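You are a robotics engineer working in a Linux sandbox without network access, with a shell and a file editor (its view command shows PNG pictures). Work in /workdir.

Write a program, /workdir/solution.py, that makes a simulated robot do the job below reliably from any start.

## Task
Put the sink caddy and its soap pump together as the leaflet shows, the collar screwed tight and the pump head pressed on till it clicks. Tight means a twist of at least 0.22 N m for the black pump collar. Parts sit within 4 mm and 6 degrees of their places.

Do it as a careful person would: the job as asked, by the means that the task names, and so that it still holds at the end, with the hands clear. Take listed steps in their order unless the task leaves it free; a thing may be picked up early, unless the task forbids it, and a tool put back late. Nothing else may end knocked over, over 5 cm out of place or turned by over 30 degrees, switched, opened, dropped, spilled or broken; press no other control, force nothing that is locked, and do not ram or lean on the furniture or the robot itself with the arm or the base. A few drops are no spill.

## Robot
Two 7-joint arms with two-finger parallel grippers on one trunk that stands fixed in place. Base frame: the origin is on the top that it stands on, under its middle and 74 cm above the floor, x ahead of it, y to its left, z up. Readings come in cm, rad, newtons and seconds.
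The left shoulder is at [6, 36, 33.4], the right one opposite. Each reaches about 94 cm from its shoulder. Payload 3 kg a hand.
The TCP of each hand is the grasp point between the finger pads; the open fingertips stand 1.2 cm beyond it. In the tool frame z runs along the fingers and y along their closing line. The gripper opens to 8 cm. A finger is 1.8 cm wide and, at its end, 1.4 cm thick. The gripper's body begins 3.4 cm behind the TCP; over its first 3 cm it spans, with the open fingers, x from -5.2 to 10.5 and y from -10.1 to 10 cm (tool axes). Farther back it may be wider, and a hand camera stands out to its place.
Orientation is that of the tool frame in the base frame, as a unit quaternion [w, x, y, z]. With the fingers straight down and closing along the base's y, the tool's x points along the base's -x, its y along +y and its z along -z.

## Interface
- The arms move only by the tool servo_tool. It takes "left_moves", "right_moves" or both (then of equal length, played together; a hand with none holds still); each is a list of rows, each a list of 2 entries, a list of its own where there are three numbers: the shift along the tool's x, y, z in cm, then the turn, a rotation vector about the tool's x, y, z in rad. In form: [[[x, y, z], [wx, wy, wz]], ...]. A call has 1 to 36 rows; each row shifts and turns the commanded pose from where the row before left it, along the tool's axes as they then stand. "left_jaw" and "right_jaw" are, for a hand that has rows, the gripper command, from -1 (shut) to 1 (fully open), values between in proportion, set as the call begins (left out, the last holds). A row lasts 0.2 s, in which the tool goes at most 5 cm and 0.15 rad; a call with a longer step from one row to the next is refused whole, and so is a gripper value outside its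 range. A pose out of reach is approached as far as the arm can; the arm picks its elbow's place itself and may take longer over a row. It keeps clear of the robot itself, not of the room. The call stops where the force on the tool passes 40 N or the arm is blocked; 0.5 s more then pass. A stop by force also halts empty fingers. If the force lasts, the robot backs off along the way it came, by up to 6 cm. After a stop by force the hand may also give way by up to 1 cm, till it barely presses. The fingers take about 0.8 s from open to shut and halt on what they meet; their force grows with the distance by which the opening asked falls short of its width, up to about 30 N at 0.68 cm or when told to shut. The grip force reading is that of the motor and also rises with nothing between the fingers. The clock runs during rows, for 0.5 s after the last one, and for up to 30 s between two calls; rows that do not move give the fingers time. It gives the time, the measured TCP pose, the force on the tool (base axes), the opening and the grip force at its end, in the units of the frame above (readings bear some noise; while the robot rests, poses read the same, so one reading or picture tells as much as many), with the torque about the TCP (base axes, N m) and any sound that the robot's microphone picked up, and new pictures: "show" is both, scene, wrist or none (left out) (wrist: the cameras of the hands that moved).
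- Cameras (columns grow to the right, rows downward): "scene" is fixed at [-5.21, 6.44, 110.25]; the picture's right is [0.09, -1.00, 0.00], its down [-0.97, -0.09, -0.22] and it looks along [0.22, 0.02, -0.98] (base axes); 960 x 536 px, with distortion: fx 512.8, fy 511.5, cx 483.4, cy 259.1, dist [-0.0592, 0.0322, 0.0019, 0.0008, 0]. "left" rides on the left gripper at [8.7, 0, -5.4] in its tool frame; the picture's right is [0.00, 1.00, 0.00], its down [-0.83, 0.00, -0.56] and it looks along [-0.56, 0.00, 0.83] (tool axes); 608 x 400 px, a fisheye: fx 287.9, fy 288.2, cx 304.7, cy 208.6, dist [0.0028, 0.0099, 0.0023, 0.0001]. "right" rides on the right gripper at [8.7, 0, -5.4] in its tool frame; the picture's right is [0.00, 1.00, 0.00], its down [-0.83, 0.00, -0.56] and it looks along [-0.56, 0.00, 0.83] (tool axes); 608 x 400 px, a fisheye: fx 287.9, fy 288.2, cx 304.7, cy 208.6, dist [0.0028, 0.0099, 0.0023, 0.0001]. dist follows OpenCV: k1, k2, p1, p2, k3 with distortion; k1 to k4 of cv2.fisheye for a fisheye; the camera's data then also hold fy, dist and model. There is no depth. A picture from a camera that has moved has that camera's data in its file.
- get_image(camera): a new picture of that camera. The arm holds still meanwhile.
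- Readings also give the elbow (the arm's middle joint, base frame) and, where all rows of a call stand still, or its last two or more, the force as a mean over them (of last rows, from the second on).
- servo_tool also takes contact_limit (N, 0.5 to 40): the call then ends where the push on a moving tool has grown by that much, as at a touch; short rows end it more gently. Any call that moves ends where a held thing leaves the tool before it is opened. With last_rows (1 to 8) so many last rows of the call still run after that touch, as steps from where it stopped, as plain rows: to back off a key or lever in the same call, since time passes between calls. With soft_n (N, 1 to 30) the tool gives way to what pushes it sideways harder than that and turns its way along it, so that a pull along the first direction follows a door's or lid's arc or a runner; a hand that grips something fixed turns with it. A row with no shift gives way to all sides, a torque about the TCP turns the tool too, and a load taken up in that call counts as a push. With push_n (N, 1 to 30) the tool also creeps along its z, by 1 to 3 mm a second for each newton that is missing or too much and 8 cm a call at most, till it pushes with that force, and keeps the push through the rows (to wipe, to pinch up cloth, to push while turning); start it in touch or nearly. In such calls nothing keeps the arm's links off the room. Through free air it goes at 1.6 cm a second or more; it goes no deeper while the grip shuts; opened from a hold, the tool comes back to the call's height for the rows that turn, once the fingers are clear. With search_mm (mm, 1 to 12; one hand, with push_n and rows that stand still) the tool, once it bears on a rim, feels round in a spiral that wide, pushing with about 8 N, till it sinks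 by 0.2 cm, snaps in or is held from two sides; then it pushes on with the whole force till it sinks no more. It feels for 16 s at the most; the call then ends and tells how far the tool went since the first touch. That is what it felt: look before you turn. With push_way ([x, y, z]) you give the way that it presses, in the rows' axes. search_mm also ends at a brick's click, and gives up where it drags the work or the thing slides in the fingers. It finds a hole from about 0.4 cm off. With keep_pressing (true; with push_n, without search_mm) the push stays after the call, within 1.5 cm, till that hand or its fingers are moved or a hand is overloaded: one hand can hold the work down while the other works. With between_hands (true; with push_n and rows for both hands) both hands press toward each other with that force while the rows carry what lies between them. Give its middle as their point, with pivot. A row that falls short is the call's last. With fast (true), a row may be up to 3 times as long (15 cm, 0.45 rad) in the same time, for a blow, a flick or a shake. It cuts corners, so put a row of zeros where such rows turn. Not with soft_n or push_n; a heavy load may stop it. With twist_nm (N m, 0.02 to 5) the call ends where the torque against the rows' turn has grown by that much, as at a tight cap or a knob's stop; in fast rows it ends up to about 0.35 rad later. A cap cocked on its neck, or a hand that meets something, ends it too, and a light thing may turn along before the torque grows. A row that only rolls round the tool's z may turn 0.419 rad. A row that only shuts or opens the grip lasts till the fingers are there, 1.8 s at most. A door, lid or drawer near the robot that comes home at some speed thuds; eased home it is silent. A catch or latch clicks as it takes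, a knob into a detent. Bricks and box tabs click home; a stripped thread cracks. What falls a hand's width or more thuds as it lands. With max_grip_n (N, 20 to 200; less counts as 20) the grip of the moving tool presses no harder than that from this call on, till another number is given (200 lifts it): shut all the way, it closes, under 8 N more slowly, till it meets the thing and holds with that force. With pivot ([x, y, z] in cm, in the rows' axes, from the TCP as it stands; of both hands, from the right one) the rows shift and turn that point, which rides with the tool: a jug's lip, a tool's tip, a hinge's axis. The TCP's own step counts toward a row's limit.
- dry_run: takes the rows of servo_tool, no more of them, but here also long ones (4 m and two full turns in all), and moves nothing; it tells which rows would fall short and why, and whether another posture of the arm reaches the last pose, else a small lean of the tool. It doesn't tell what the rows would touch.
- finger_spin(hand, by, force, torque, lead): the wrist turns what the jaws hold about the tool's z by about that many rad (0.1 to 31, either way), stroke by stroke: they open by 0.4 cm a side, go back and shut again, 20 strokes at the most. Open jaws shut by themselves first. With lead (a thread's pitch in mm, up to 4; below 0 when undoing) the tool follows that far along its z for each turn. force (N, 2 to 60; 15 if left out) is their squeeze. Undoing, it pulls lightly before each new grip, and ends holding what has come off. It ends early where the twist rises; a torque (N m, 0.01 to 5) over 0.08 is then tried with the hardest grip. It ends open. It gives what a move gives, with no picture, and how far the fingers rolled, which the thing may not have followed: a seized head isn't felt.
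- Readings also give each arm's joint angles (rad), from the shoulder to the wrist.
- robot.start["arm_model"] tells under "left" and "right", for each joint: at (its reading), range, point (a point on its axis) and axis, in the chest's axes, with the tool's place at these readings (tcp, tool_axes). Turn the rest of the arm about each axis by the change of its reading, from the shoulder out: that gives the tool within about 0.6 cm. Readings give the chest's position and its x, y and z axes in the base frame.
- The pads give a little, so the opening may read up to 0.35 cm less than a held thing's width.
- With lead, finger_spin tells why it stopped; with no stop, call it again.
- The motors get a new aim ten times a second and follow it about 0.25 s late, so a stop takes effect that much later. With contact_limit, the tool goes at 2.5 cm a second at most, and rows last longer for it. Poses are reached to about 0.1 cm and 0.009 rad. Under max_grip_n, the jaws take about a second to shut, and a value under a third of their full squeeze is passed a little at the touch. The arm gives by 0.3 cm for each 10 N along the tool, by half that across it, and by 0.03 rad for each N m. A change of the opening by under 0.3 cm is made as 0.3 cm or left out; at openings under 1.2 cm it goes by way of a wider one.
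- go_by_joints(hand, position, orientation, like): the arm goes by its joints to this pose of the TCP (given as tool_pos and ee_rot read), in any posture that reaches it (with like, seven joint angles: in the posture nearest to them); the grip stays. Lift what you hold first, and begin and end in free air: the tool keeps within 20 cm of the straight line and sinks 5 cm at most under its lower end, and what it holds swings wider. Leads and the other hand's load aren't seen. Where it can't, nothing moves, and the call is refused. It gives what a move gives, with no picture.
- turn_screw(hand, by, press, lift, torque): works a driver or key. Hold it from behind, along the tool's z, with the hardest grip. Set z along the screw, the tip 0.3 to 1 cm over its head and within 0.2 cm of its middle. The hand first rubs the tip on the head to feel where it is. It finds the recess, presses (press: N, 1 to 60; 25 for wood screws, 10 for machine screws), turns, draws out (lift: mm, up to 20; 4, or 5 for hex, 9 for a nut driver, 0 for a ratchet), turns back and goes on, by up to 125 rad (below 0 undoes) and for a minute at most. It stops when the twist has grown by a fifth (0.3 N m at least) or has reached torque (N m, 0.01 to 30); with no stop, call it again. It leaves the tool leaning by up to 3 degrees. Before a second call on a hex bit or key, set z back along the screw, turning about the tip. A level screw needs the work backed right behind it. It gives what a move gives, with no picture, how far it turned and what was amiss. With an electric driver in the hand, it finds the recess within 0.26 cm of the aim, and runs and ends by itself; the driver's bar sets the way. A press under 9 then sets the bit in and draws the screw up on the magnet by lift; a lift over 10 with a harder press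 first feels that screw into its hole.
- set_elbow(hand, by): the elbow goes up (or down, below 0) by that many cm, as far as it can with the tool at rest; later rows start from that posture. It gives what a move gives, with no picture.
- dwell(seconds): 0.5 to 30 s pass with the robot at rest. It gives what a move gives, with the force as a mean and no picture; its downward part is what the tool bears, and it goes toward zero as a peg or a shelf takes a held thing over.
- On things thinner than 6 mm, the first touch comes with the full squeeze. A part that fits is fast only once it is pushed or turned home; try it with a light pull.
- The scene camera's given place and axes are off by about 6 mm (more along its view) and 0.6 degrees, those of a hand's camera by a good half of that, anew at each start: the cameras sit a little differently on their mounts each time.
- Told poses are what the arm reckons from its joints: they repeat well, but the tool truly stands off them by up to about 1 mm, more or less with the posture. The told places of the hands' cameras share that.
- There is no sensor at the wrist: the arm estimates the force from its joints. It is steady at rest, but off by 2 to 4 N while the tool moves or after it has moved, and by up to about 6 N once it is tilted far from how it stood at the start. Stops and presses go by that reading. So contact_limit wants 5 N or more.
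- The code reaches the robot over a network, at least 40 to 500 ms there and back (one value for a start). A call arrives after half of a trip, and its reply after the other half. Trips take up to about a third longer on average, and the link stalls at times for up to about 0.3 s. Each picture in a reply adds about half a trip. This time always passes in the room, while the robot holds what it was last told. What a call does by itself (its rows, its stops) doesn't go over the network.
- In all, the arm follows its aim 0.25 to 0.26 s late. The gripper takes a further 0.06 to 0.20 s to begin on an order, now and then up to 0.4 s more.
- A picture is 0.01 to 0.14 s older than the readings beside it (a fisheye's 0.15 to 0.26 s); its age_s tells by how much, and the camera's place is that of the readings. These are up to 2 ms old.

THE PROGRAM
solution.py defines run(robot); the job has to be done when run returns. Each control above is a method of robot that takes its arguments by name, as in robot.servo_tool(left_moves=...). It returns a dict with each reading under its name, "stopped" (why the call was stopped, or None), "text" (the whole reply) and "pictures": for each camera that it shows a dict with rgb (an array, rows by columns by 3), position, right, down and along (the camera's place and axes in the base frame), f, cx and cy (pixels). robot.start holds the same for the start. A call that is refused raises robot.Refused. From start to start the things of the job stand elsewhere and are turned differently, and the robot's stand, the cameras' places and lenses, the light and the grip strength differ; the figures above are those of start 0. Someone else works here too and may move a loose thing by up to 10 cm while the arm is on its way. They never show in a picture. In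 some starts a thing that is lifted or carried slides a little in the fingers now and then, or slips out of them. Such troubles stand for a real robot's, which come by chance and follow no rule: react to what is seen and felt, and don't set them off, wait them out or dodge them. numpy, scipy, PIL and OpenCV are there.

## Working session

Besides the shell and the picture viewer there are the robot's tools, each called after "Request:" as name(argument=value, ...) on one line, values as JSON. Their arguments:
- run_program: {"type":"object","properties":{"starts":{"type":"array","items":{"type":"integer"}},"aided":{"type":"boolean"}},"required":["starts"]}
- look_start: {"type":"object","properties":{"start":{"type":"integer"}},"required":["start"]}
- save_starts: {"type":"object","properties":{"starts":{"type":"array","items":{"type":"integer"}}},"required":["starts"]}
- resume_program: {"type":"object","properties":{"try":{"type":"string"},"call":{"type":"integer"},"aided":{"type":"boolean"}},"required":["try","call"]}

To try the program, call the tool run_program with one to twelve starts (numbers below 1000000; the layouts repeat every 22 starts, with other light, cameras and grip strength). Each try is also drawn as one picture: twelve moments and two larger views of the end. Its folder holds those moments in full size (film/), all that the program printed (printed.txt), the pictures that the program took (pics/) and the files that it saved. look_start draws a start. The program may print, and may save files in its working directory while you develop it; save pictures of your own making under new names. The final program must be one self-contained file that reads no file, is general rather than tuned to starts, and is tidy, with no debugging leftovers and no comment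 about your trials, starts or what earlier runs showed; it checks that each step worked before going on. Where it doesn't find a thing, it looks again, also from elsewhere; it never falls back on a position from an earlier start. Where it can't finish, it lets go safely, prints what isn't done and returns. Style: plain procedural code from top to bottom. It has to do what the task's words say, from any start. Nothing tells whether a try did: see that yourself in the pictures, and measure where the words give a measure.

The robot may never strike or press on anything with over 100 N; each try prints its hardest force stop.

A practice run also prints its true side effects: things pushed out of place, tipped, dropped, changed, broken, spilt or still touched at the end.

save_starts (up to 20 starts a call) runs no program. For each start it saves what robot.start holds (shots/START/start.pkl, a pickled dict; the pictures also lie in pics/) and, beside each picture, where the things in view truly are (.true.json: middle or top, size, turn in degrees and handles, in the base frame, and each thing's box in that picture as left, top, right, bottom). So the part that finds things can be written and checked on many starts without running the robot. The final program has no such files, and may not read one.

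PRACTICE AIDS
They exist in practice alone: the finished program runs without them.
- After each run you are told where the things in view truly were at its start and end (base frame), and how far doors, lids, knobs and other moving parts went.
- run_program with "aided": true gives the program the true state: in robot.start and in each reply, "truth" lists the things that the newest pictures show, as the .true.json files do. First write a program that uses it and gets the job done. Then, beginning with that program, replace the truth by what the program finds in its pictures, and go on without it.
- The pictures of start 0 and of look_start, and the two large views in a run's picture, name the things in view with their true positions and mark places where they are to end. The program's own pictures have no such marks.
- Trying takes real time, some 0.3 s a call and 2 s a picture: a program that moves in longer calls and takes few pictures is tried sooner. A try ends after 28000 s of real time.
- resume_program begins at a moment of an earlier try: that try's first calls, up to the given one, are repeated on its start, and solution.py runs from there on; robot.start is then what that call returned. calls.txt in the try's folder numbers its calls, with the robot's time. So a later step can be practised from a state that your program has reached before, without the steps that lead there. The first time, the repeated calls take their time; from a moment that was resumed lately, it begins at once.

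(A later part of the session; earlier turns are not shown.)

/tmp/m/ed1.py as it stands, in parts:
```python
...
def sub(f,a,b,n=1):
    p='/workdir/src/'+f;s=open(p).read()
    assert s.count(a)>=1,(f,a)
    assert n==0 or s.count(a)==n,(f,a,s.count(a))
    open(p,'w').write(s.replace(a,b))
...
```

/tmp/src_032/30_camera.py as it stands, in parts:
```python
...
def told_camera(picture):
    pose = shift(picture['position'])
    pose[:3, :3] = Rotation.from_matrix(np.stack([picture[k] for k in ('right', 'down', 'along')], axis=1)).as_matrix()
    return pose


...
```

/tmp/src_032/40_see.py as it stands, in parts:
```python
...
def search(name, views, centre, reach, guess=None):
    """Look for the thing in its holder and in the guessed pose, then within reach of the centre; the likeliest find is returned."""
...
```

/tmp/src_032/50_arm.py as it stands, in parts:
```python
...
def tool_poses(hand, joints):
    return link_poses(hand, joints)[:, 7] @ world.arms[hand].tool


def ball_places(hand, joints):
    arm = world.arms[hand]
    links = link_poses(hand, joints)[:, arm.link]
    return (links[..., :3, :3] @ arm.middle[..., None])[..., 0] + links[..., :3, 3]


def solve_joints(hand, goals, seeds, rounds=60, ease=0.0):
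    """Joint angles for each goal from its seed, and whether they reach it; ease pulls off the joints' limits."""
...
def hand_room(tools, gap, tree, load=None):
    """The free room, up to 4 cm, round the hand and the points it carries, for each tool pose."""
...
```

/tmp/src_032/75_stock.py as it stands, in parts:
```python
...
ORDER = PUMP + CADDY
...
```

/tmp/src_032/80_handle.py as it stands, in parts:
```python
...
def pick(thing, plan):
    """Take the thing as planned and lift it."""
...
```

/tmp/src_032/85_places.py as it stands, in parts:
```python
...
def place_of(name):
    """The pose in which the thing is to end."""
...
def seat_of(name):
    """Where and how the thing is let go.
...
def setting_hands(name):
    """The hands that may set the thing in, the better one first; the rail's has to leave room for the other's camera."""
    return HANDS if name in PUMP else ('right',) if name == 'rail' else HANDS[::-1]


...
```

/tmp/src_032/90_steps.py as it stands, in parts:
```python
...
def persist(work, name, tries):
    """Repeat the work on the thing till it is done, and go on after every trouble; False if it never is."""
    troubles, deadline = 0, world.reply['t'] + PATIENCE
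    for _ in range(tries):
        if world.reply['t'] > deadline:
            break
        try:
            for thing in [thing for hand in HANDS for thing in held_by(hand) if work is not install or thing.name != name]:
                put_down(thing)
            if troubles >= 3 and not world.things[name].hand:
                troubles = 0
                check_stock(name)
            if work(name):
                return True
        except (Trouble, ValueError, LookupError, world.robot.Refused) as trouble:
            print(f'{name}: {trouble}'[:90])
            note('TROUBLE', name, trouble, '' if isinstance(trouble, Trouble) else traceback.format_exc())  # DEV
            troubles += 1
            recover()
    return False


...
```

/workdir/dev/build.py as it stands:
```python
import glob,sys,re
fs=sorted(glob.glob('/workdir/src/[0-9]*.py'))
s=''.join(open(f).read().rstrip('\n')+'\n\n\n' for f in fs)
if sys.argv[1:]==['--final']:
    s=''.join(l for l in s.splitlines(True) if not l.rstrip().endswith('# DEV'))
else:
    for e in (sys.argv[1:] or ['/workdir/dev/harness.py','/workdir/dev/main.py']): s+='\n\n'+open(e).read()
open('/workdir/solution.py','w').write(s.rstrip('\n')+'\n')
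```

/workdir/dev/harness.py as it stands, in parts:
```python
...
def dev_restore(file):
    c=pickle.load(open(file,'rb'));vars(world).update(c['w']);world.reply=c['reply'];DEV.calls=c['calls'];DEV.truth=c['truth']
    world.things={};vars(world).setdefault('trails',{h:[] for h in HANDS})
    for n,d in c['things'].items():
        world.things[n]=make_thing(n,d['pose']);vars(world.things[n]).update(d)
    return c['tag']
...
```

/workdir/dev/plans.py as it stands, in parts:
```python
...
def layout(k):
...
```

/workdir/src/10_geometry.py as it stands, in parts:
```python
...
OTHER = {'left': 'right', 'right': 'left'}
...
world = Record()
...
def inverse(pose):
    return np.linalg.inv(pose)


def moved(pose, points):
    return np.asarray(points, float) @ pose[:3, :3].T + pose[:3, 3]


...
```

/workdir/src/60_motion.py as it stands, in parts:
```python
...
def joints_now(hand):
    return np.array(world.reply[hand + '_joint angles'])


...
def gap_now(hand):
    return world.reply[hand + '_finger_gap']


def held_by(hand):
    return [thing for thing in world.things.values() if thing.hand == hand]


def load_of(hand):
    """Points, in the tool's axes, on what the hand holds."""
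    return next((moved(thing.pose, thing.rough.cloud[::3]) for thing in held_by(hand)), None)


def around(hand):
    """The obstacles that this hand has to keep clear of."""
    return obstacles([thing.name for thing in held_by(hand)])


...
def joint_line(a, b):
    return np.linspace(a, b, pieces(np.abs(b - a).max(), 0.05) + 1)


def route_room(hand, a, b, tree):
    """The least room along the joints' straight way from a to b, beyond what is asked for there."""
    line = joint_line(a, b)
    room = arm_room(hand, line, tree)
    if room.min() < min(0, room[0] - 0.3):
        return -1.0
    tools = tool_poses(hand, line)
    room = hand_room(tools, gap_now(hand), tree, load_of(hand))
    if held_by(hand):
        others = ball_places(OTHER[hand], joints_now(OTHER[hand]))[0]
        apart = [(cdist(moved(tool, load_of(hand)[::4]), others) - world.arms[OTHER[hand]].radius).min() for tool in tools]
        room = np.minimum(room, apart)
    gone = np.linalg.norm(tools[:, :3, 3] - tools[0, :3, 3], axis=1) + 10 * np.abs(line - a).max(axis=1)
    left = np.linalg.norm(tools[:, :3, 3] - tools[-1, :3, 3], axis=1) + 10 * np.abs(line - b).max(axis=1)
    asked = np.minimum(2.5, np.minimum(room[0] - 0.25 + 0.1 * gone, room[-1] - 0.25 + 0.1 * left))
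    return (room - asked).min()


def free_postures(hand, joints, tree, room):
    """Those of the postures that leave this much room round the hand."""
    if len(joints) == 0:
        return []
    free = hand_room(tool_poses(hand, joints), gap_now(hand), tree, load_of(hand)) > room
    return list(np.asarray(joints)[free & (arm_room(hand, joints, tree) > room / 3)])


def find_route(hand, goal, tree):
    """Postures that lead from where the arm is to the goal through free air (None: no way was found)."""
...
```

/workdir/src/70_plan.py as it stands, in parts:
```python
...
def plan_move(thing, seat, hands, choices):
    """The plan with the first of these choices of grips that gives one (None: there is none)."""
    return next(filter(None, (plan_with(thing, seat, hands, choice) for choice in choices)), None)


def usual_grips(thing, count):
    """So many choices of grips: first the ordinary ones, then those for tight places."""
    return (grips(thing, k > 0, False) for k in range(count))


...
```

View /tmp/a.png

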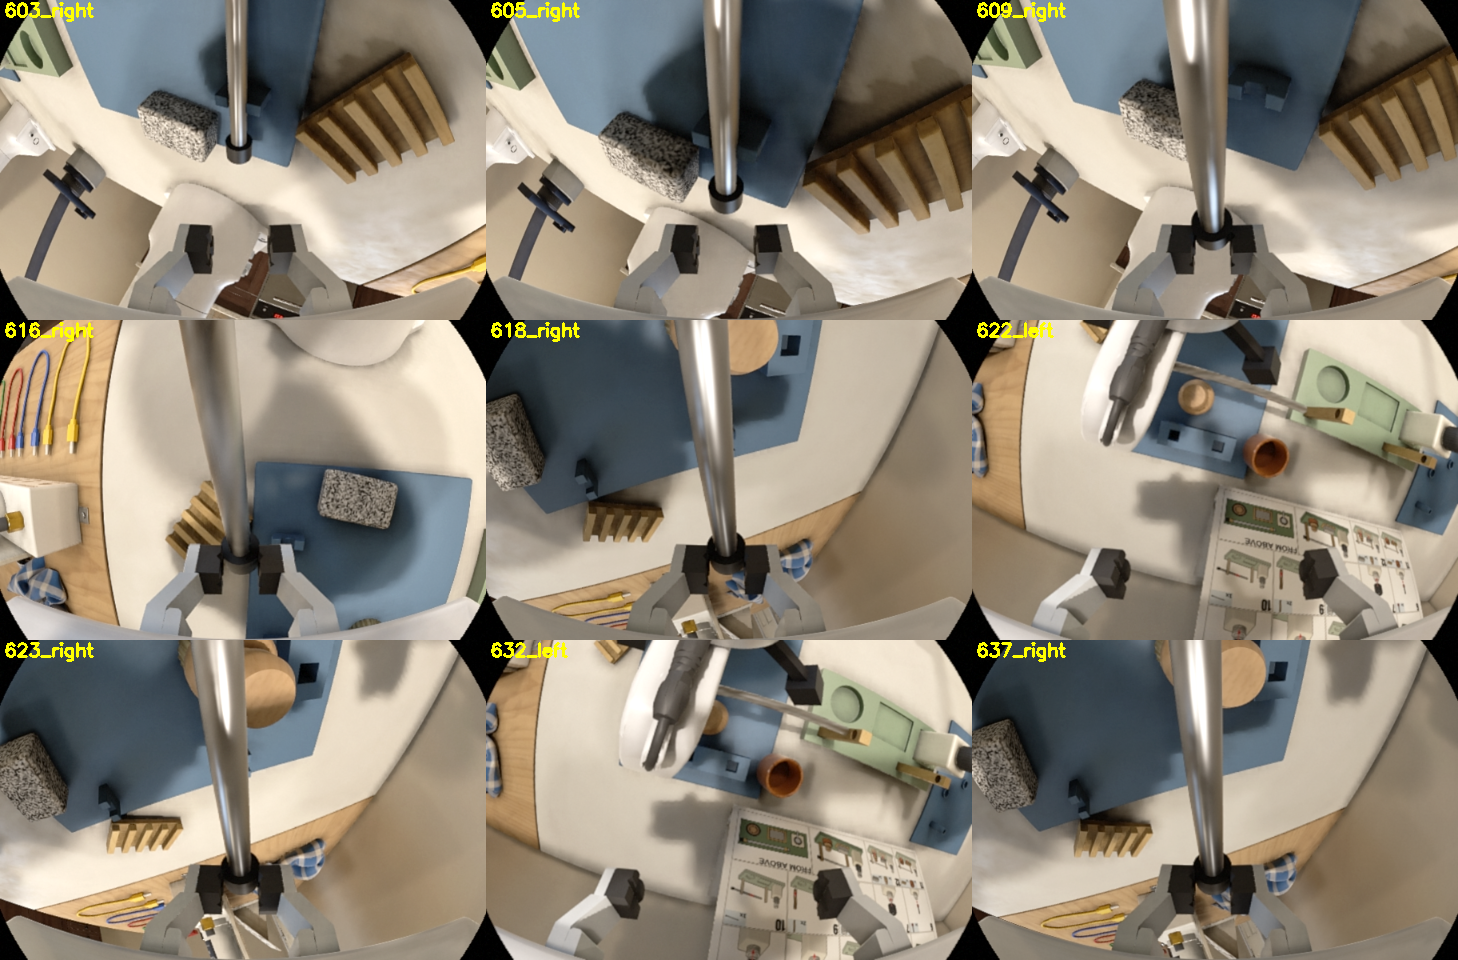

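```bash
cd /workdir; cat > /tmp/m/g1.py <<'E'
exec(open('/workdir/dev/lib.py').read());exec(open('/workdir/dev/harness.py').read())
dev_restore('/workdir/runs/030_start1033/ck_0205.pkl')
def tool_at(d,n):
    j=json.load(open('/workdir/runs/%s/pics/%s.json'%(d,n)));return told_camera(j)@inverse(world.lenses[n.split('_')[1]])
d='032_start1047'
a=tool_at(d,'609_right');b=tool_at(d,'616_right')
print(a,b)
tip=np.array([45.3,-41.3,7.7]);t=moved(inverse(a),tip);print('tip in tool',t,np.linalg.norm(t));tipb=moved(b,t);print('tip after stop',tipb)
arm=world.arms['right'];print(arm.point[:3]);
for seed in ([0,0,0,2.3,0,0.8,0],):
    q,ok=solve_joints('right',b[None],np.array(seed,float));B=ball_places('right',q)[0];dist=np.linalg.norm(B-tipb,axis=1)-arm.radius
    print(q,ok,[(int(l),round(float(x),1)) for l,x in zip(arm.link,dist) if l<5])
E
OPENBLAS_NUM_THREADS=1 python /tmp/m/g1.py; sed -n 1,30p src/50_arm.py; d=runs/032_start1052; python - <<'E'
import json,glob,os,numpy as np
d='/workdir/runs/032_start1052'
calls=[l.split() for l in open(d+'/calls.txt') if l[0].isdigit()]
pics=sorted(glob.glob(d+'/pics/*.json'))
gi=[c for c in calls if c[3]=='get_image'];P={c[0]:p for p,c in zip(pics[-len(gi):],gi)}
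k=max(i for i,c in enumerate(calls) if c[3]=='finger_spin')
for c in calls[k:k+62]:
    if c[0] in P: j=json.load(open(P[c[0]]));print('\n',c[0],c[1],os.path.basename(P[c[0]]),np.round(j['position']),np.round(j['along'],1),end=' ')
    else: print(c[3][:2]+c[1],end=' ')
E
```

```text
[[  0.94   0.    -0.35  26.18]
 [  0.14  -0.92   0.37 -41.94]
 [ -0.32  -0.4   -0.86   8.79]
 [  0.     0.     0.     1.  ]] [[ -0.88  -0.05  -0.48  28.29]
 [  0.07   0.97  -0.22 -42.87]
 [  0.48  -0.23  -0.85  12.33]
 [  0.     0.     0.     1.  ]]
tip in tool [18.37 -0.1  -5.48] 19.165754524054663
tip after stop [ 14.85 -40.53  25.78]
[[  6.   -36.    33.41]
 [  6.   -36.    33.41]
 [ 14.82 -29.19  62.98]]
[[-0.1  -0.2  -0.03  2.92 -0.36  0.94  0.18]] [ True] [(0, 15.5), (0, 9.1), (0, 4.1), (0, 16.2), (1, 5.7), (1, 5.9), (1, 9.1), (2, 14.5), (2, 21.0), (2, 27.8), (3, 34.8), (3, 34.9), (3, 35.7), (4, 31.8), (4, 25.8)]
# ---------------------------------------------------------------- the arms' reach and room

def make_arm(hand, reply):
    """The arm's joints, and a row of balls (link, middle, radius) that covers its links."""
    model = reply['arm_model'][hand]
    chest = shift(reply['chest position'])
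    chest[:3, :3] = np.transpose(reply['chest axes'])
    point, axis = moved(chest, model['point']), unit(np.array(model['axis']) @ chest[:3, :3].T)
    tool = shift(model['tcp'])
    tool[:3, :3] = Rotation.from_matrix(np.transpose(model['tool_axes'])).as_matrix()
    tool = chest @ tool
    shoulder, elbow, wrist = point[0], point[3], point[4]
    upper = unit(point[2] - shoulder)
    fore = axis[4] * np.sign(axis[4] @ (wrist - elbow))
    balls = [(0, shoulder - Z * down, radius) for down, radius in ((28, 7.2), (20, 6.8), (12, 6.8))]
    balls += [(0, shoulder - Z * 28 - X * 7, 10.0)]
    balls += [(1, shoulder + axis[1] * side, 6.6) for side in (-6.5, 0, 6.5)]
    balls += [(2, shoulder + upper * out, 6.6) for out in (10, 17, 24)]
    balls += [(3, elbow + axis[3] * side, 6.2) for side in (-5.5, 0, 5.5)]
    balls += [(4, wrist - fore * back, 6.2) for back in (32, 25)]
    balls += [(5, wrist - fore * back + axis[5] * side, radius)
              for back, radius in ((17, 4.6), (9, 4.6), (0, 5.2)) for side in (-6.5, 0, 6.5)]
    balls += [(6, moved(tool, -Z * back), radius) for back, radius in ((13, 4.6), (17, 4.6), (21, 5.0), (26, 4.8))]
    balls += [(7, moved(tool, [0, side, -back]), 4.0) for side in (-7, -2.5, 2.5, 7) for back in (6.5, 11)]
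    balls += [(7, moved(tool, middle), 2.6) for middle in ([8.7, 0, -5.4], [0, 4, -1], [0, -4, -1], [0, 0, -1])]
    link, middle, radius = (np.array(column) for column in zip(*balls))
    low, high = np.transpose(model['range'])
    return Record(at=np.array(model['at']), point=point, axis=axis, tool=tool, low=low, high=high,
                  link=link, middle=middle, radius=radius, rest=np.array([0, -0.6, 0, 2.5, 0, 1.24, -0.3]))

fi527.9 se529.3 se531.3 se533.6 
 224 533.7 261_right.json [24. 14. 26.] [ 0.5 -0.2 -0.8] go537.0 go538.5 go539.7 
 228 539.9 265_left.json [42.  5. 26.] [-0.2 -0.  -1. ] go550.4 go552.9 go555.8 se557.2 
 233 557.3 271_left.json [26. 51. 15.] [-0.  -0.6 -0.8] se559.3 se560.1 se562.8 se563.6 go577.6 go582.9 go585.0 go586.3 go587.7 
 243 587.8 282_left.json [26. 52. 14.] [-0.  -0.6 -0.8] se590.4 
 245 590.5 284_left.json [26. 52.  9.] [-0.  -0.6 -0.8] se592.9 se594.1 se595.9 
 249 596.1 288_left.json [26. 52. 12.] [-0.  -0.6 -0.8] go599.6 go602.3 go604.1 go606.5 
 254 606.6 294_left.json [27.  7. 29.] [ 0.2  0.2 -1. ] se608.0 se609.4 go613.8 
 258 613.9 299_right.json [ 48. -15.  29.] [-0.4  0.7 -0.7] 
 259 614.1 300_left.json [27.  7. 27.] [ 0.3  0.2 -0.9] se616.0 se617.8 se621.8 se623.0 se624.1 se626.1 se628.3 
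 267 628.4 308_left.json [29.  8. 32.] [ 0.2  0.2 -0.9] go634.9 go637.4 
 270 637.5 311_right.json [23. 16. 32.] [-0.1 -0.  -1. ] go645.8 se647.2 
 273 647.3 315_right.json [ 46. -23.  25.] [-0.  -0.3 -0.9] se650.0 
 275 650.1 317_right.json [ 46. -22.  21.] [-0.  -0.3 -0.9] se652.4 se653.5 se655.3 
 279 655.4 321_right.json [ 46. -22.  24.] [-0.  -0.3 -0.9] go658.1 go660.9 
```

```bash
cd /workdir; grep -h -o "the arm was blocked[^;|]*" runs/0[12]*_start*/log.txt runs/030*/log.txt | sort | uniq -c | sort -rn | head; grep -l "the arm was blocked" runs/02[5-8]*_start*/log.txt runs/030*/log.txt; grep -h "the arm was blocked" runs/02[3-8]*_start*/log.txt runs/030*/log.txt | cut -c1-520 | head -8
```

```text
     20 the arm was blocked (forearm on something outside)
      2 the arm was blocked (hand on something outside)
      2 the arm was blocked (arm near the robot's body)
[418 t1069 r1890] STOP go_by_joints stopped (right hand): the arm was blocked (forearm on something outside); the commanded po [36.89 21.04 20.17] [ 23.63 -25.74   9.55] [-1.    0.61  1.35  2.74  2.58 -0.5  -2.29]
[418 t1072 r1890] TROUBLE rail the right arm was stopped (stopped (right hand): the arm was blocked (forearm on something outside); the commanded pose is now the measured one)
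[804 t2132 r3480] STOP go_by_joints stopped (right hand): the arm was blocked (forearm on something outside); the commanded po [42.82 35.97 38.84] [31.53 -7.55 11.37] [-0.95  0.68  1.4   2.77 -1.43  0.45  0.38]
[804 t2135 r3480] TROUBLE cup the right arm was stopped (stopped (right hand): the arm was blocked (forearm on something outside); the commanded pose is now the measured one)
```

```bash
cd /workdir; python - <<'E'
import cv2,numpy as np
ims=[]
for s in range(1044,1054):
    import glob
    im=cv2.imread('/workdir/runs/032_start%d/film.png'%s)
    p=sorted(glob.glob('/workdir/runs/032_start%d/pics/*_[lr]*.png'%s),key=lambda f:int(f.split('/')[-1].split('_')[0]))
    for f in p[-2:]:
        a=cv2.imread(f).astype(np.float32);a=(np.clip(a/np.percentile(a,99.5),0,1)**0.8*255).astype(np.uint8);a=cv2.resize(a,(380,250),interpolation=cv2.INTER_AREA);cv2.putText(a,str(s),(4,16),0,0.6,(0,255,255),2);ims.append(a)
cv2.imwrite('/tmp/a.png',np.vstack([np.hstack(ims[k:k+4]) for k in range(0,20,4)]))
E
```

```text
(no output)
```

View /tmp/a.png

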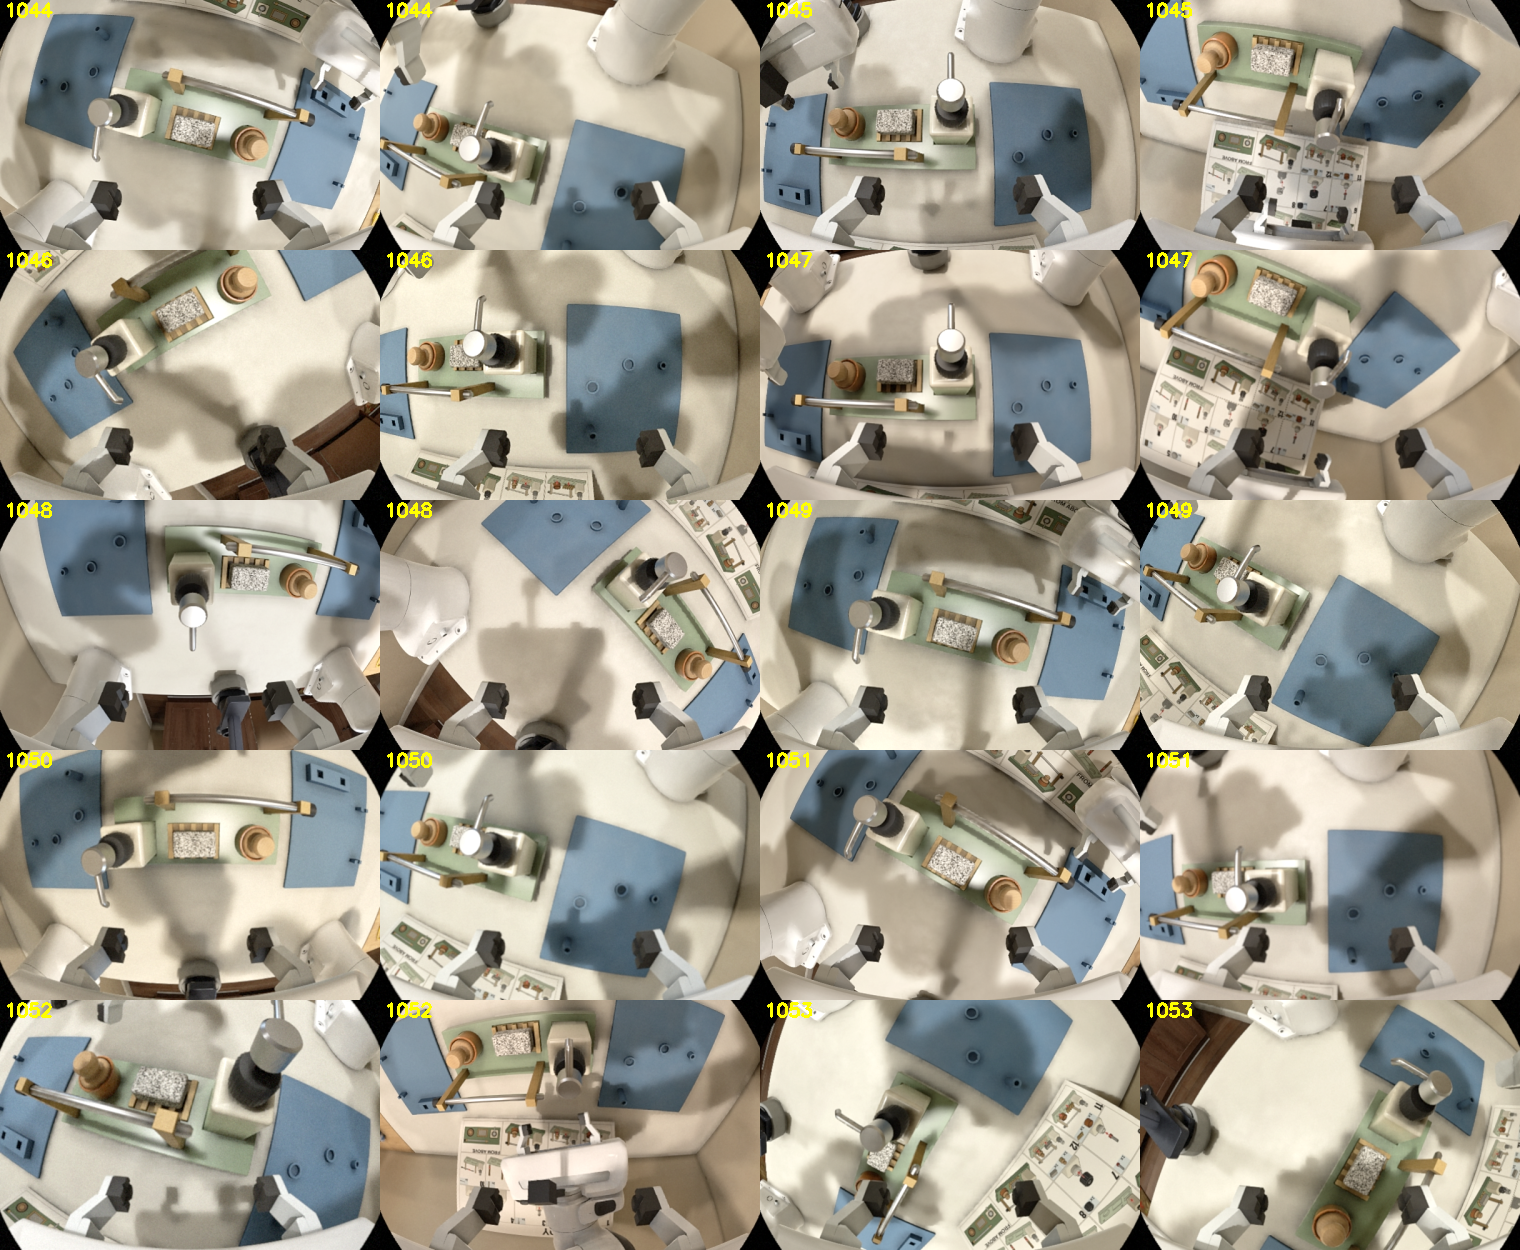

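```bash
cd /workdir; for d in runs/02[5-8]_start* runs/030_start*; do echo -n "${d#runs/} "; grep -E "after stone|pushed stone|after grid" $d/log.txt | python -c "
import sys,re
out=[];g=''
for l in sys.stdin:
    if 'pushed' in l: out.append('PUSH'+re.findall(r'\[([^\]]*)\]',l)[1].replace(' ','')[:11]);continue
    b=re.findall(r'\[([^\]]*)\]',l.split('TRUE')[0]);o=[float(x) for x in b[-1].split()];t=re.search(r'=\[([^\]]*)\]',l.split('TRUE')[1])
    m=[float(x) for x in b[1].split()]
    e=' e(%.2f,%.2f)'%tuple(m[k]-float(t[1].split(',')[k]) for k in (0,1)) if t else ''
    if 'after stone' in l: out.append('(%.2f,%.2f)%s'%(o[0],o[1],e))
print(' '.join(out[:7]))"; done
```

```text
025_start120 (-0.04,-0.04) e(0.05,0.02)
025_start122 (-0.28,0.04) e(-0.14,0.04) PUSH1.0.0. (-0.07,0.14) e(0.00,-0.02)
025_start123 (-0.03,-0.14) e(0.06,-0.07) PUSH1.-0.0. (0.31,-0.01) e(0.11,-0.03)
025_start126 (-0.32,-0.11) e(0.04,-0.02) PUSH1.-0.-0. (0.09,0.01) e(0.10,-0.04)
025_start127 (-0.29,0.04) e(0.00,-0.02) PUSH1.-0.-0. (0.10,0.05) e(0.01,0.00)
025_start128 (-0.21,-0.28) e(0.04,-0.07) PUSH0.1.-0. (-0.25,0.03) e(0.05,0.03) PUSH1.-0.0. (0.11,-0.01) e(0.13,0.01)
025_start129 (-0.14,-0.03) e(0.07,0.08)
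025_start131 (-0.30,0.02) e(0.03,0.02) PUSH1.-0.0. (-0.05,0.02) e(-0.01,0.04)
026_start132 (-0.29,-0.12) e(0.02,-0.01) PUSH1.-0.0. (-0.08,-0.11) e(0.12,-0.10)
026_start133 (-0.13,-0.06) e(-0.07,0.01)
026_start134 (-0.32,-0.00) e(-0.07,0.00) PUSH1.-0.0. (-0.10,0.03) e(-0.01,0.02)
026_start135 (-0.48,0.01) e(-0.03,-0.01) (-0.47,-0.00) e(-0.01,-0.02) PUSH1.-0.0. (-0.18,0.02) e(0.02,0.01)
026_start136 (-0.28,-0.02) e(-0.10,-0.16) PUSH1.-0.-0. (-0.30,-0.02) e(-0.03,-0.13) PUSH1.-0.-0. (-0.12,-0.01) e(-0.04,-0.13)
026_start137 (-0.08,-0.11) e(0.01,0.04)
026_start138 (0.04,0.03) e(-0.02,0.04)
026_start139 (-0.31,-0.08) e(0.00,0.02) PUSH1.0.-0. (0.03,-0.06) e(0.06,0.01)
026_start140 (-0.17,0.05) e(0.06,0.01)
026_start143 (-0.30,-0.05) e(-0.09,-0.09) PUSH1.-0.0. (-0.18,-0.04) e(0.00,-0.05)
027_start141 (-0.29,-0.09) e(0.03,0.05) PUSH1.0.-0. (0.21,-0.04) e(-0.06,0.00) (0.18,-0.11) e(-0.11,0.04)
027_start144 (-0.20,0.01) e(-0.11,0.01) (-0.22,0.01) e(-0.16,0.00)
027_start146 
027_start147 (-0.01,-0.16) e(-0.08,0.00) (0.03,-0.16) e(0.07,0.01)
027_start148 (-0.21,-0.10) e(0.03,-0.10) (-0.23,-0.18) e(0.05,0.05) PUSH1.0.0. (0.05,-0.04) e(0.15,0.02)
027_start149 (-0.31,0.07) e(-0.14,-0.03) PUSH1.-0.-0. (-0.20,0.08) e(-0.04,0.01) (-0.21,0.09) e(-0.02,0.07)
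027_start152 
027_start160 (-0.31,0.01) e(-0.07,0.02) PUSH1.-0.0. (-0.30,-0.01) e(0.03,-0.02) PUSH1.-0.0. (0.07,-0.01) e(-0.01,-0.02) (0.03,-0.02) e(-0.10,0.05)
028_start1022 (-0.16,0.03) (-0.25,0.03) PUSH1.0.0. (0.31,0.06)
028_start1023 (0.32,0.09) (0.31,0.11)
028_start1024 (0.01,-0.36) PUSH-0.1.-0. (0.03,-0.15) (-0.01,-0.19)
028_start1025 (0.02,-0.00) (0.04,0.01)
028_start1026 (-0.43,0.02) PUSH1.-0.0. (-0.23,0.01) PUSH1.-0.0. (0.01,0.02) (0.01,0.03)
028_start1027 (-0.01,-0.14) (0.01,-0.17)
028_start1028 (-0.20,-0.00) (-0.25,-0.03) PUSH1.-0.0. (0.12,-0.01)
028_start1029 (-0.23,0.07) PUSH1.-0.-0. (-0.10,0.08) (-0.09,0.12)
028_start1030 (-0.31,-0.00) PUSH1.-0.0. (-0.09,-0.02) (-0.15,-0.02)
028_start1031 (-0.18,-0.08) (-0.17,-0.19)
028_start1032 (-0.20,0.03) (-0.21,0.04)
030_start1033 
030_start1034 (-0.35,-0.06) PUSH1.-0.0. (-0.25,-0.13) PUSH1.-0.0. (-0.20,-0.08) (-0.26,-0.16) PUSH1.0.0.
030_start1035 (-0.19,-0.06) (-0.18,-0.15)
030_start1036 (-0.12,0.02) (-0.05,0.13)
030_start1037 (-0.10,0.12) (-0.07,0.15)
030_start1038 
030_start1039 (-0.29,-0.11) PUSH1.0.0. (-0.29,-0.16) PUSH1.0.0. (-0.12,-0.19) (-0.21,-0.12)
030_start1040 (-0.26,0.03) (-0.29,0.11) PUSH1.0.-0. (-0.08,0.07)
030_start1041 (-0.12,-0.24) PUSH-0.1.0. (-0.14,-0.12) (-0.21,-0.10)
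030_start1042 
030_start1043 (0.06,0.15) PUSH1.-0.0. (0.40,0.30) PUSH0.77-0.640.
```

```bash
cd /workdir; python - <<'E'
exec(open('/tmp/m/ed1.py').read())
sub('60_motion.py','''def route_room(''','''def load_room(hand, joints):
    """The room between what the hand holds and the robot's two arms, for each row of joint angles."""
    arm, load = world.arms[hand], load_of(hand)
    if load is None:
        return np.full(len(joints), np.inf)
    theirs, own = ball_places(OTHER[hand], joints_now(OTHER[hand]))[0], arm.link < 4
    radii = np.append(world.arms[OTHER[hand]].radius, arm.radius[own])
    return np.array([(cdist(moved(tool, load[::4]), np.vstack([theirs, balls[own]])) - radii).min()
                     for tool, balls in zip(tool_poses(hand, joints), ball_places(hand, joints))])


def route_room(''')
sub('60_motion.py','''    room = hand_room(tools, gap_now(hand), tree, load_of(hand))
    if held_by(hand):
        others = ball_places(OTHER[hand], joints_now(OTHER[hand]))[0]
        apart = [(cdist(moved(tool, load_of(hand)[::4]), others) - world.arms[OTHER[hand]].radius).min() for tool in tools]
        room = np.minimum(room, apart)
''','''    room = np.minimum(hand_room(tools, gap_now(hand), tree, load_of(hand)), load_room(hand, line))
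''')
sub('60_motion.py','''    free = hand_room(tool_poses(hand, joints), gap_now(hand), tree, load_of(hand)) > room
''','''    free = np.minimum(hand_room(tool_poses(hand, joints), gap_now(hand), tree, load_of(hand)), load_room(hand, joints)) > room
''')
sub('90_steps.py',"print(f'{name}: {trouble}'[:90])","print(f'{name}: {trouble}')")
E
cat dev/plans.py | head -30; cat > /tmp/m/r3.py <<'E'
__name__='x'
exec(open('/workdir/dev/plans.py').read())
_lr=load_room
def old_room(hand,joints):
    load=load_of(hand);th=ball_places(OTHER[hand],joints_now(OTHER[hand]))[0]
    return np.array([(cdist(moved(t,load[::4]),th)-world.arms[OTHER[hand]].radius).min() for t in tool_poses(hand,joints)])
names=sys.argv[1].split(',')
for k in map(int,sys.argv[2:]):
    T=layout(k)
    if T is None: continue
    for t in T.values(): t.belief=1
    out=[]
    for n in ORDER:
        if n in names and not hasattr(T[n],'missing'):
            t=T[n];p=plan_move(t,seat_of(n),setting_hands(n),usual_grips(t,1))
            if p:
                h=p.hand;keep=dict(world.reply);t.hand,t.pose=h,inverse(p.grip.pose)
                world.reply[h+'_joint angles']=p.pick.joints[2];world.reply[OTHER[h]+'_joint angles']=world.arms[OTHER[h]].rest;world.reply[h+'_finger_gap']=p.grip.width
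                res=[]
                for load_room in (old_room,_lr):
                    t0=time.time();legs=find_route(h,p.place.joints[0],around(h))
                    if legs is None: res.append('NONE');continue
                    q=[p.pick.joints[2]]+legs;res.append('%dlegs %.1f'%(len(legs),min(_lr(h,joint_line(a,b)).min() for a,b in zip(q,q[1:]))))
                out.append('%s old %s new %s %.0fs'%(n,*res,time.time()-t0));t.hand=None;world.reply=keep
        T[n].pose=place_of(n);world.built.append(n)
    print(k,' | '.join(out),flush=True)
E
(OPENBLAS_NUM_THREADS=1 timeout 170 python /tmp/m/r3.py rail,head,stone 13 0 1 2 3 4 5 6 7 8 9 > /tmp/o1 2>&1 & OPENBLAS_NUM_THREADS=1 timeout 170 python /tmp/m/r3.py rail,head,stone 10 11 12 14 15 16 17 18 19 20 21 > /tmp/o2 2>&1; wait); cat /tmp/o1 /tmp/o2
```

```text
# plan every step for the true layouts of shots/N (or 015 data):  plans.py N...
exec(open('/workdir/dev/sv.py').read())
NAMES={'square soap bottle':'bottle','white pump barrel':'barrel','steel valve ball':'ball','pump spring':'spring','pump plunger':'plunger','square rail post':'post','steel cloth rail':'rail','slatted drip grid':'grid','scouring stone':'stone','orange brush cup':'cup','wooden palm brush':'brush','black pump collar':'collar','steel pump head':'head','caddy leaflet':'leaflet','blue pump board':'pump board','blue caddy board':'caddy board','green caddy base':'base'}
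def layout(k):
    truth={}
    for s in (k,k+22):
        for f in glob.glob(f'/workdir/shots/{s}/pics/*.true.json'):
            j=json.load(open(f));L=[v for v in j.values() if isinstance(v,list)][0] if isinstance(j,dict) else j;post=0
            for t in L:
                n=NAMES.get(t['name'])
                if n=='post': post+=1;n='post %d'%post
                if n: truth.setdefault(n,t)
    for f in glob.glob('/workdir/runs/015_start*/truth.pkl'):
        if int(f.split('start')[1][:2])%22==k: truth.update(pickle.load(open(f,'rb')))
    for d in sorted(glob.glob('/workdir/runs/0*_start*')):
        ck=sorted(glob.glob(d+'/ck_*.pkl'))
        if ck and int(d.split('/')[-1][:3])>=17 and int(d.split('start')[1].split('_')[0])%22==k and int(ck[0][-8:-4])<70: truth.update(pickle.load(open(ck[0],'rb'))['truth'])
    wake(Record(start=load_start(k)));T=world.things=tthings(truth);world.floor=world.lowest=0;world.reply=dict(world.reply)
    if not all(n in T for n in LEVELS): return None
    world.origin=T['base'].pose[:3,3]*[1,1,0]
    for h in HANDS: world.reply[h+'_joint angles']=world.arms[h].rest
    for n,t in T.items():
        if n not in FURNITURE+('barrel','post 1','post 2','rail'): t.pose=settle(t,t.pose)
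    for n in PUMP+CADDY:
        if n not in T: T[n]=make_thing(n,shift(100,0,0));T[n].missing=True
    return T
if __name__=='__main__':
    only=[a for a in sys.argv[1:] if not a.isdigit()]
    for k in map(int,filter(str.isdigit,sys.argv[1:])):
        T=layout(k);out=[]
13 head old 2legs 8.9 new 2legs 8.9 0s | stone old 3legs 10.3 new 3legs 10.3 2s
0 rail old 4legs 12.6 new 3legs 12.6 1s
1 rail old 5legs 14.1 new 2legs 14.1 1s | stone old 3legs 11.6 new 3legs 11.6 2s
2 head old 3legs 10.6 new 3legs 10.6 0s | rail old 3legs 14.2 new 3legs 14.2 0s | stone old 2legs 15.9 new 2legs 15.9 3s
3 rail old 4legs 12.3 new 2legs 12.3 1s | stone old 3legs 11.5 new 3legs 11.5 3s
4 rail old 4legs 11.9 new 4legs 11.9 3s
5 head old 4legs 4.4 new 2legs 4.4 1s | rail old 3legs 14.0 new 5legs 14.0 4s | stone old 2legs 9.0 new 2legs 9.0 0s
6 head old 2legs 7.5 new 2legs 7.5 0s | rail old 4legs 14.2 new 3legs 14.2 0s | stone old 3legs 12.6 new 4legs 12.6 2s
7 head old NONE new 2legs 13.0 1s | rail old 4legs 13.2 new 4legs 13.2 1s | stone old 2legs 8.6 new 2legs 8.6 1s
8 rail old 4legs 14.2 new 3legs 14.2 1s | stone old 3legs 5.1 new 3legs 5.1 1s
9 head old 2legs 9.4 new 2legs 9.4 0s | rail old 1legs 13.3 new 1legs 13.3 0s
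10 rail old 4legs 13.2 new 2legs 13.2 1s | stone old 3legs 7.4 new 3legs 7.4 0s
11 rail old 3legs 13.1 new 2legs 13.1 1s | stone old 2legs 18.2 new 2legs 18.2 0s
12 rail old 3legs 14.0 new 4legs 14.0 1s | stone old 4legs 12.9 new 4legs 11.0 1s
14 head old 2legs 14.6 new 2legs 14.6 0s | rail old 4legs 12.4 new 3legs 12.4 1s | stone old 2legs 5.2 new 2legs 5.2 0s
15 head old 1legs 11.9 new 1legs 11.9 0s | rail old 2legs 15.1 new 2legs 15.1 0s | stone old 3legs 3.6 new 3legs 3.6 1s
16 head old 2legs 7.3 new 2legs 7.3 0s | rail old 4legs 12.0 new 3legs 12.0 1s | stone old 2legs 8.8 new 2legs 8.8 0s
17 head old 3legs 10.3 new 3legs 10.3 0s | rail old 4legs 11.9 new 4legs 8.0 1s | stone old 4legs 13.4 new 3legs 13.4 2s
18 head old 3legs 11.9 new 2legs 11.9 0s | rail old 4legs 12.1 new 4legs 12.1 1s | stone old 2legs 6.1 new 3legs 6.1 1s
19 head old 3legs 9.0 new 2legs 9.0 0s | rail old 4legs 15.2 new 3legs 15.2 1s | stone old 2legs 11.9 new 4legs 11.9 2s
20 head old 2legs 19.0 new 2legs 19.0 0s | rail old 3legs 11.8 new 4legs 8.4 1s
21 head old 4legs 6.9 new 3legs 6.9 1s | rail old 3legs 14.1 new 2legs 14.1 1s | stone old 4legs 16.1 new 3legs 16.1 1s
```

```bash
cd /workdir; cmp solution.py /tmp/final_032.py && echo same; diff -r src /tmp/src_032 | head -120; wc -l solution.py; uptime
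```

```text
same
diff -r src/60_motion.py /tmp/src_032/60_motion.py
85,95d84
< def load_room(hand, joints):
<     """The room between what the hand holds and the robot's two arms, for each row of joint angles."""
<     arm, load = world.arms[hand], load_of(hand)
<     if load is None:
<         return np.full(len(joints), np.inf)
<     theirs, own = ball_places(OTHER[hand], joints_now(OTHER[hand]))[0], arm.link < 4
<     radii = np.append(world.arms[OTHER[hand]].radius, arm.radius[own])
<     return np.array([(cdist(moved(tool, load[::4]), np.vstack([theirs, balls[own]])) - radii).min()
<                      for tool, balls in zip(tool_poses(hand, joints), ball_places(hand, joints))])
< 
< 
103c92,96
<     room = np.minimum(hand_room(tools, gap_now(hand), tree, load_of(hand)), load_room(hand, line))
---
>     room = hand_room(tools, gap_now(hand), tree, load_of(hand))
>     if held_by(hand):
>         others = ball_places(OTHER[hand], joints_now(OTHER[hand]))[0]
>         apart = [(cdist(moved(tool, load_of(hand)[::4]), others) - world.arms[OTHER[hand]].radius).min() for tool in tools]
>         room = np.minimum(room, apart)
114c107
<     free = np.minimum(hand_room(tool_poses(hand, joints), gap_now(hand), tree, load_of(hand)), load_room(hand, joints)) > room
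---
>     free = hand_room(tool_poses(hand, joints), gap_now(hand), tree, load_of(hand)) > room
diff -r src/90_steps.py /tmp/src_032/90_steps.py
355c355
<             print(f'{name}: {trouble}')
---
>             print(f'{name}: {trouble}'[:90])
2725 solution.py
 06:55:09 up 21:53,  0 users,  load average: 0.39, 0.57, 0.72
```

```bash
cd /workdir; python dev/build.py --final && python -c "import ast;ast.parse(open('solution.py').read());print('ok')"; grep -n "DEV\|open(\|pickle\|truth" solution.py | head; diff solution.py /tmp/final_032.py; cp solution.py /tmp/final_033.py; rm -rf /tmp/src_033; cp -r src /tmp/src_033; python -m pyflakes solution.py 2>&1 | head; pgrep -af python | head
```

```text
ok
1163,1173d1162
< def load_room(hand, joints):
<     """The room between what the hand holds and the robot's two arms, for each row of joint angles."""
<     arm, load = world.arms[hand], load_of(hand)
<     if load is None:
<         return np.full(len(joints), np.inf)
<     theirs, own = ball_places(OTHER[hand], joints_now(OTHER[hand]))[0], arm.link < 4
<     radii = np.append(world.arms[OTHER[hand]].radius, arm.radius[own])
<     return np.array([(cdist(moved(tool, load[::4]), np.vstack([theirs, balls[own]])) - radii).min()
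<                      for tool, balls in zip(tool_poses(hand, joints), ball_places(hand, joints))])
< 
< 
1181c1170,1174
<     room = np.minimum(hand_room(tools, gap_now(hand), tree, load_of(hand)), load_room(hand, line))
---
>     room = hand_room(tools, gap_now(hand), tree, load_of(hand))
>     if held_by(hand):
>         others = ball_places(OTHER[hand], joints_now(OTHER[hand]))[0]
>         apart = [(cdist(moved(tool, load_of(hand)[::4]), others) - world.arms[OTHER[hand]].radius).min() for tool in tools]
>         room = np.minimum(room, apart)
1192c1185
<     free = np.minimum(hand_room(tool_poses(hand, joints), gap_now(hand), tree, load_of(hand)), load_room(hand, joints)) > room
---
>     free = hand_room(tool_poses(hand, joints), gap_now(hand), tree, load_of(hand)) > room
2691c2684
<             print(f'{name}: {trouble}')
---
>             print(f'{name}: {trouble}'[:90])
python3.13: No module named pyflakes
```

```bash
cd /workdir; sed -n 1120,1215p solution.py
```

```text
def servo(hand, goals, step=3.0, still=0, **options):
    """Straight moves of the tool through the goals; returns why it stopped short, or None."""
    poses = [world.aims[hand]]
    for goal in goals:
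        start = poses[-1]
        count = pieces(max(np.linalg.norm(goal[:3, 3] - start[:3, 3]) / step,
                           np.linalg.norm(turn_of(inverse(start) @ goal)) / 0.12), 1)
        poses += [blend(start, goal, (k + 1) / count) for k in range(count)]
    poses += poses[-1:] * still
    if 'jaw' in options:
        options[hand + '_jaw'] = options.pop('jaw')
    for first in range(0, len(poses) - 1, 36):
        part = poses[first:first + 37]
        rows = [row_between(a, b) for a, b in zip(part, part[1:])]
        try:
            take_in(world.robot.servo_tool(**{hand + '_moves': rows}, **options))
        except world.robot.Refused as refusal:
            raise Trouble(f'the {hand} arm refused a move ({refusal})')
        guided = 'push_n' in options or 'soft_n' in options
        world.aims[hand] = tool_now(hand) if world.reply['stopped'] or guided else part[-1]
        if world.reply['stopped']:
            return world.reply['stopped']
    return None


def glide(hand, goals, step=1.0, **options):
    """Straight moves that have to arrive, with nothing in their way."""
    stop = servo(hand, goals, step, **options)
    for last in (False, True):
        miss = inverse(tool_now(hand)) @ goals[-1]
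        if not stop and np.linalg.norm(miss[:3, 3]) < 0.3 and np.linalg.norm(turn_of(miss)) < 0.04:
            return
        world.aims[hand] = tool_now(hand)
        if stop or last:
            world.troubles.append((hand, goals[-1]))
            raise Trouble(f"the {hand} hand did not arrive ({stop or 'out of reach'})")
        stop = servo(hand, goals[-1:], step, **options)


def joint_line(a, b):
    return np.linspace(a, b, pieces(np.abs(b - a).max(), 0.05) + 1)


def load_room(hand, joints):
    """The room between what the hand holds and the robot's two arms, for each row of joint angles."""
    arm, load = world.arms[hand], load_of(hand)
    if load is None:
        return np.full(len(joints), np.inf)
    theirs, own = ball_places(OTHER[hand], joints_now(OTHER[hand]))[0], arm.link < 4
    radii = np.append(world.arms[OTHER[hand]].radius, arm.radius[own])
    return np.array([(cdist(moved(tool, load[::4]), np.vstack([theirs, balls[own]])) - radii).min()
                     for tool, balls in zip(tool_poses(hand, joints), ball_places(hand, joints))])


def route_room(hand, a, b, tree):
    """The least room along the joints' straight way from a to b, beyond what is asked for there."""
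    line = joint_line(a, b)
    room = arm_room(hand, line, tree)
    if room.min() < min(0, room[0] - 0.3):
        return -1.0
    tools = tool_poses(hand, line)
    room = np.minimum(hand_room(tools, gap_now(hand), tree, load_of(hand)), load_room(hand, line))
    gone = np.linalg.norm(tools[:, :3, 3] - tools[0, :3, 3], axis=1) + 10 * np.abs(line - a).max(axis=1)
    left = np.linalg.norm(tools[:, :3, 3] - tools[-1, :3, 3], axis=1) + 10 * np.abs(line - b).max(axis=1)
    asked = np.minimum(2.5, np.minimum(room[0] - 0.25 + 0.1 * gone, room[-1] - 0.25 + 0.1 * left))
    return (room - asked).min()


def free_postures(hand, joints, tree, room):
    """Those of the postures that leave this much room round the hand."""
    if len(joints) == 0:
        return []
    free = np.minimum(hand_room(tool_poses(hand, joints), gap_now(hand), tree, load_of(hand)), load_room(hand, joints)) > room
    return list(np.asarray(joints)[free & (arm_room(hand, joints, tree) > room / 3)])


def find_route(hand, goal, tree):
    """Postures that lead from where the arm is to the goal through free air (None: no way was found)."""
    start = joints_now(hand)
    if route_room(hand, start, goal, tree) >= 0:
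        return [goal]
    arm, nodes = world.arms[hand], [start, goal, *free_postures(hand, world.trails[hand][-8:], tree, 1)]
    for joints in (start, (start + goal) / 2, goal):
        tool = tool_poses(hand, joints)[0]
        outward = unit((tool[:3, 3] - arm.point[0]) * [1, 1, 0])
        lifted = [shift(Z * up + outward * out) @ tool for up, out in ((5, 0), (12, 0), (22, 0), (12, 10), (12, -10), (22, 16))]
        found, reached = solve_joints(hand, np.array(lifted), joints, 25)
        nodes += free_postures(hand, found[reached], tree, 2)
    tried = {(0, 1): False}
    for spreads in ((0.25, 0.5), (0.15, 0.4, 0.8), (0.3, 0.6, 1.0)):
        for spread in spreads:
            part = np.clip(world.random.uniform(-0.3, 1.3, (36, 1)), 0, 1)
            extra = start * part + goal * (1 - part) + world.random.normal(0, spread, (36, 7))
            extra = np.clip(extra - np.array([0, 1, 0, 1, 0, 0, 0]) * min(spread, 0.4), arm.low + 0.1, arm.high - 0.1)
            nodes += free_postures(hand, extra, tree, 3)
        length = cdist(nodes, nodes) ** 1.2 + 0.5
```

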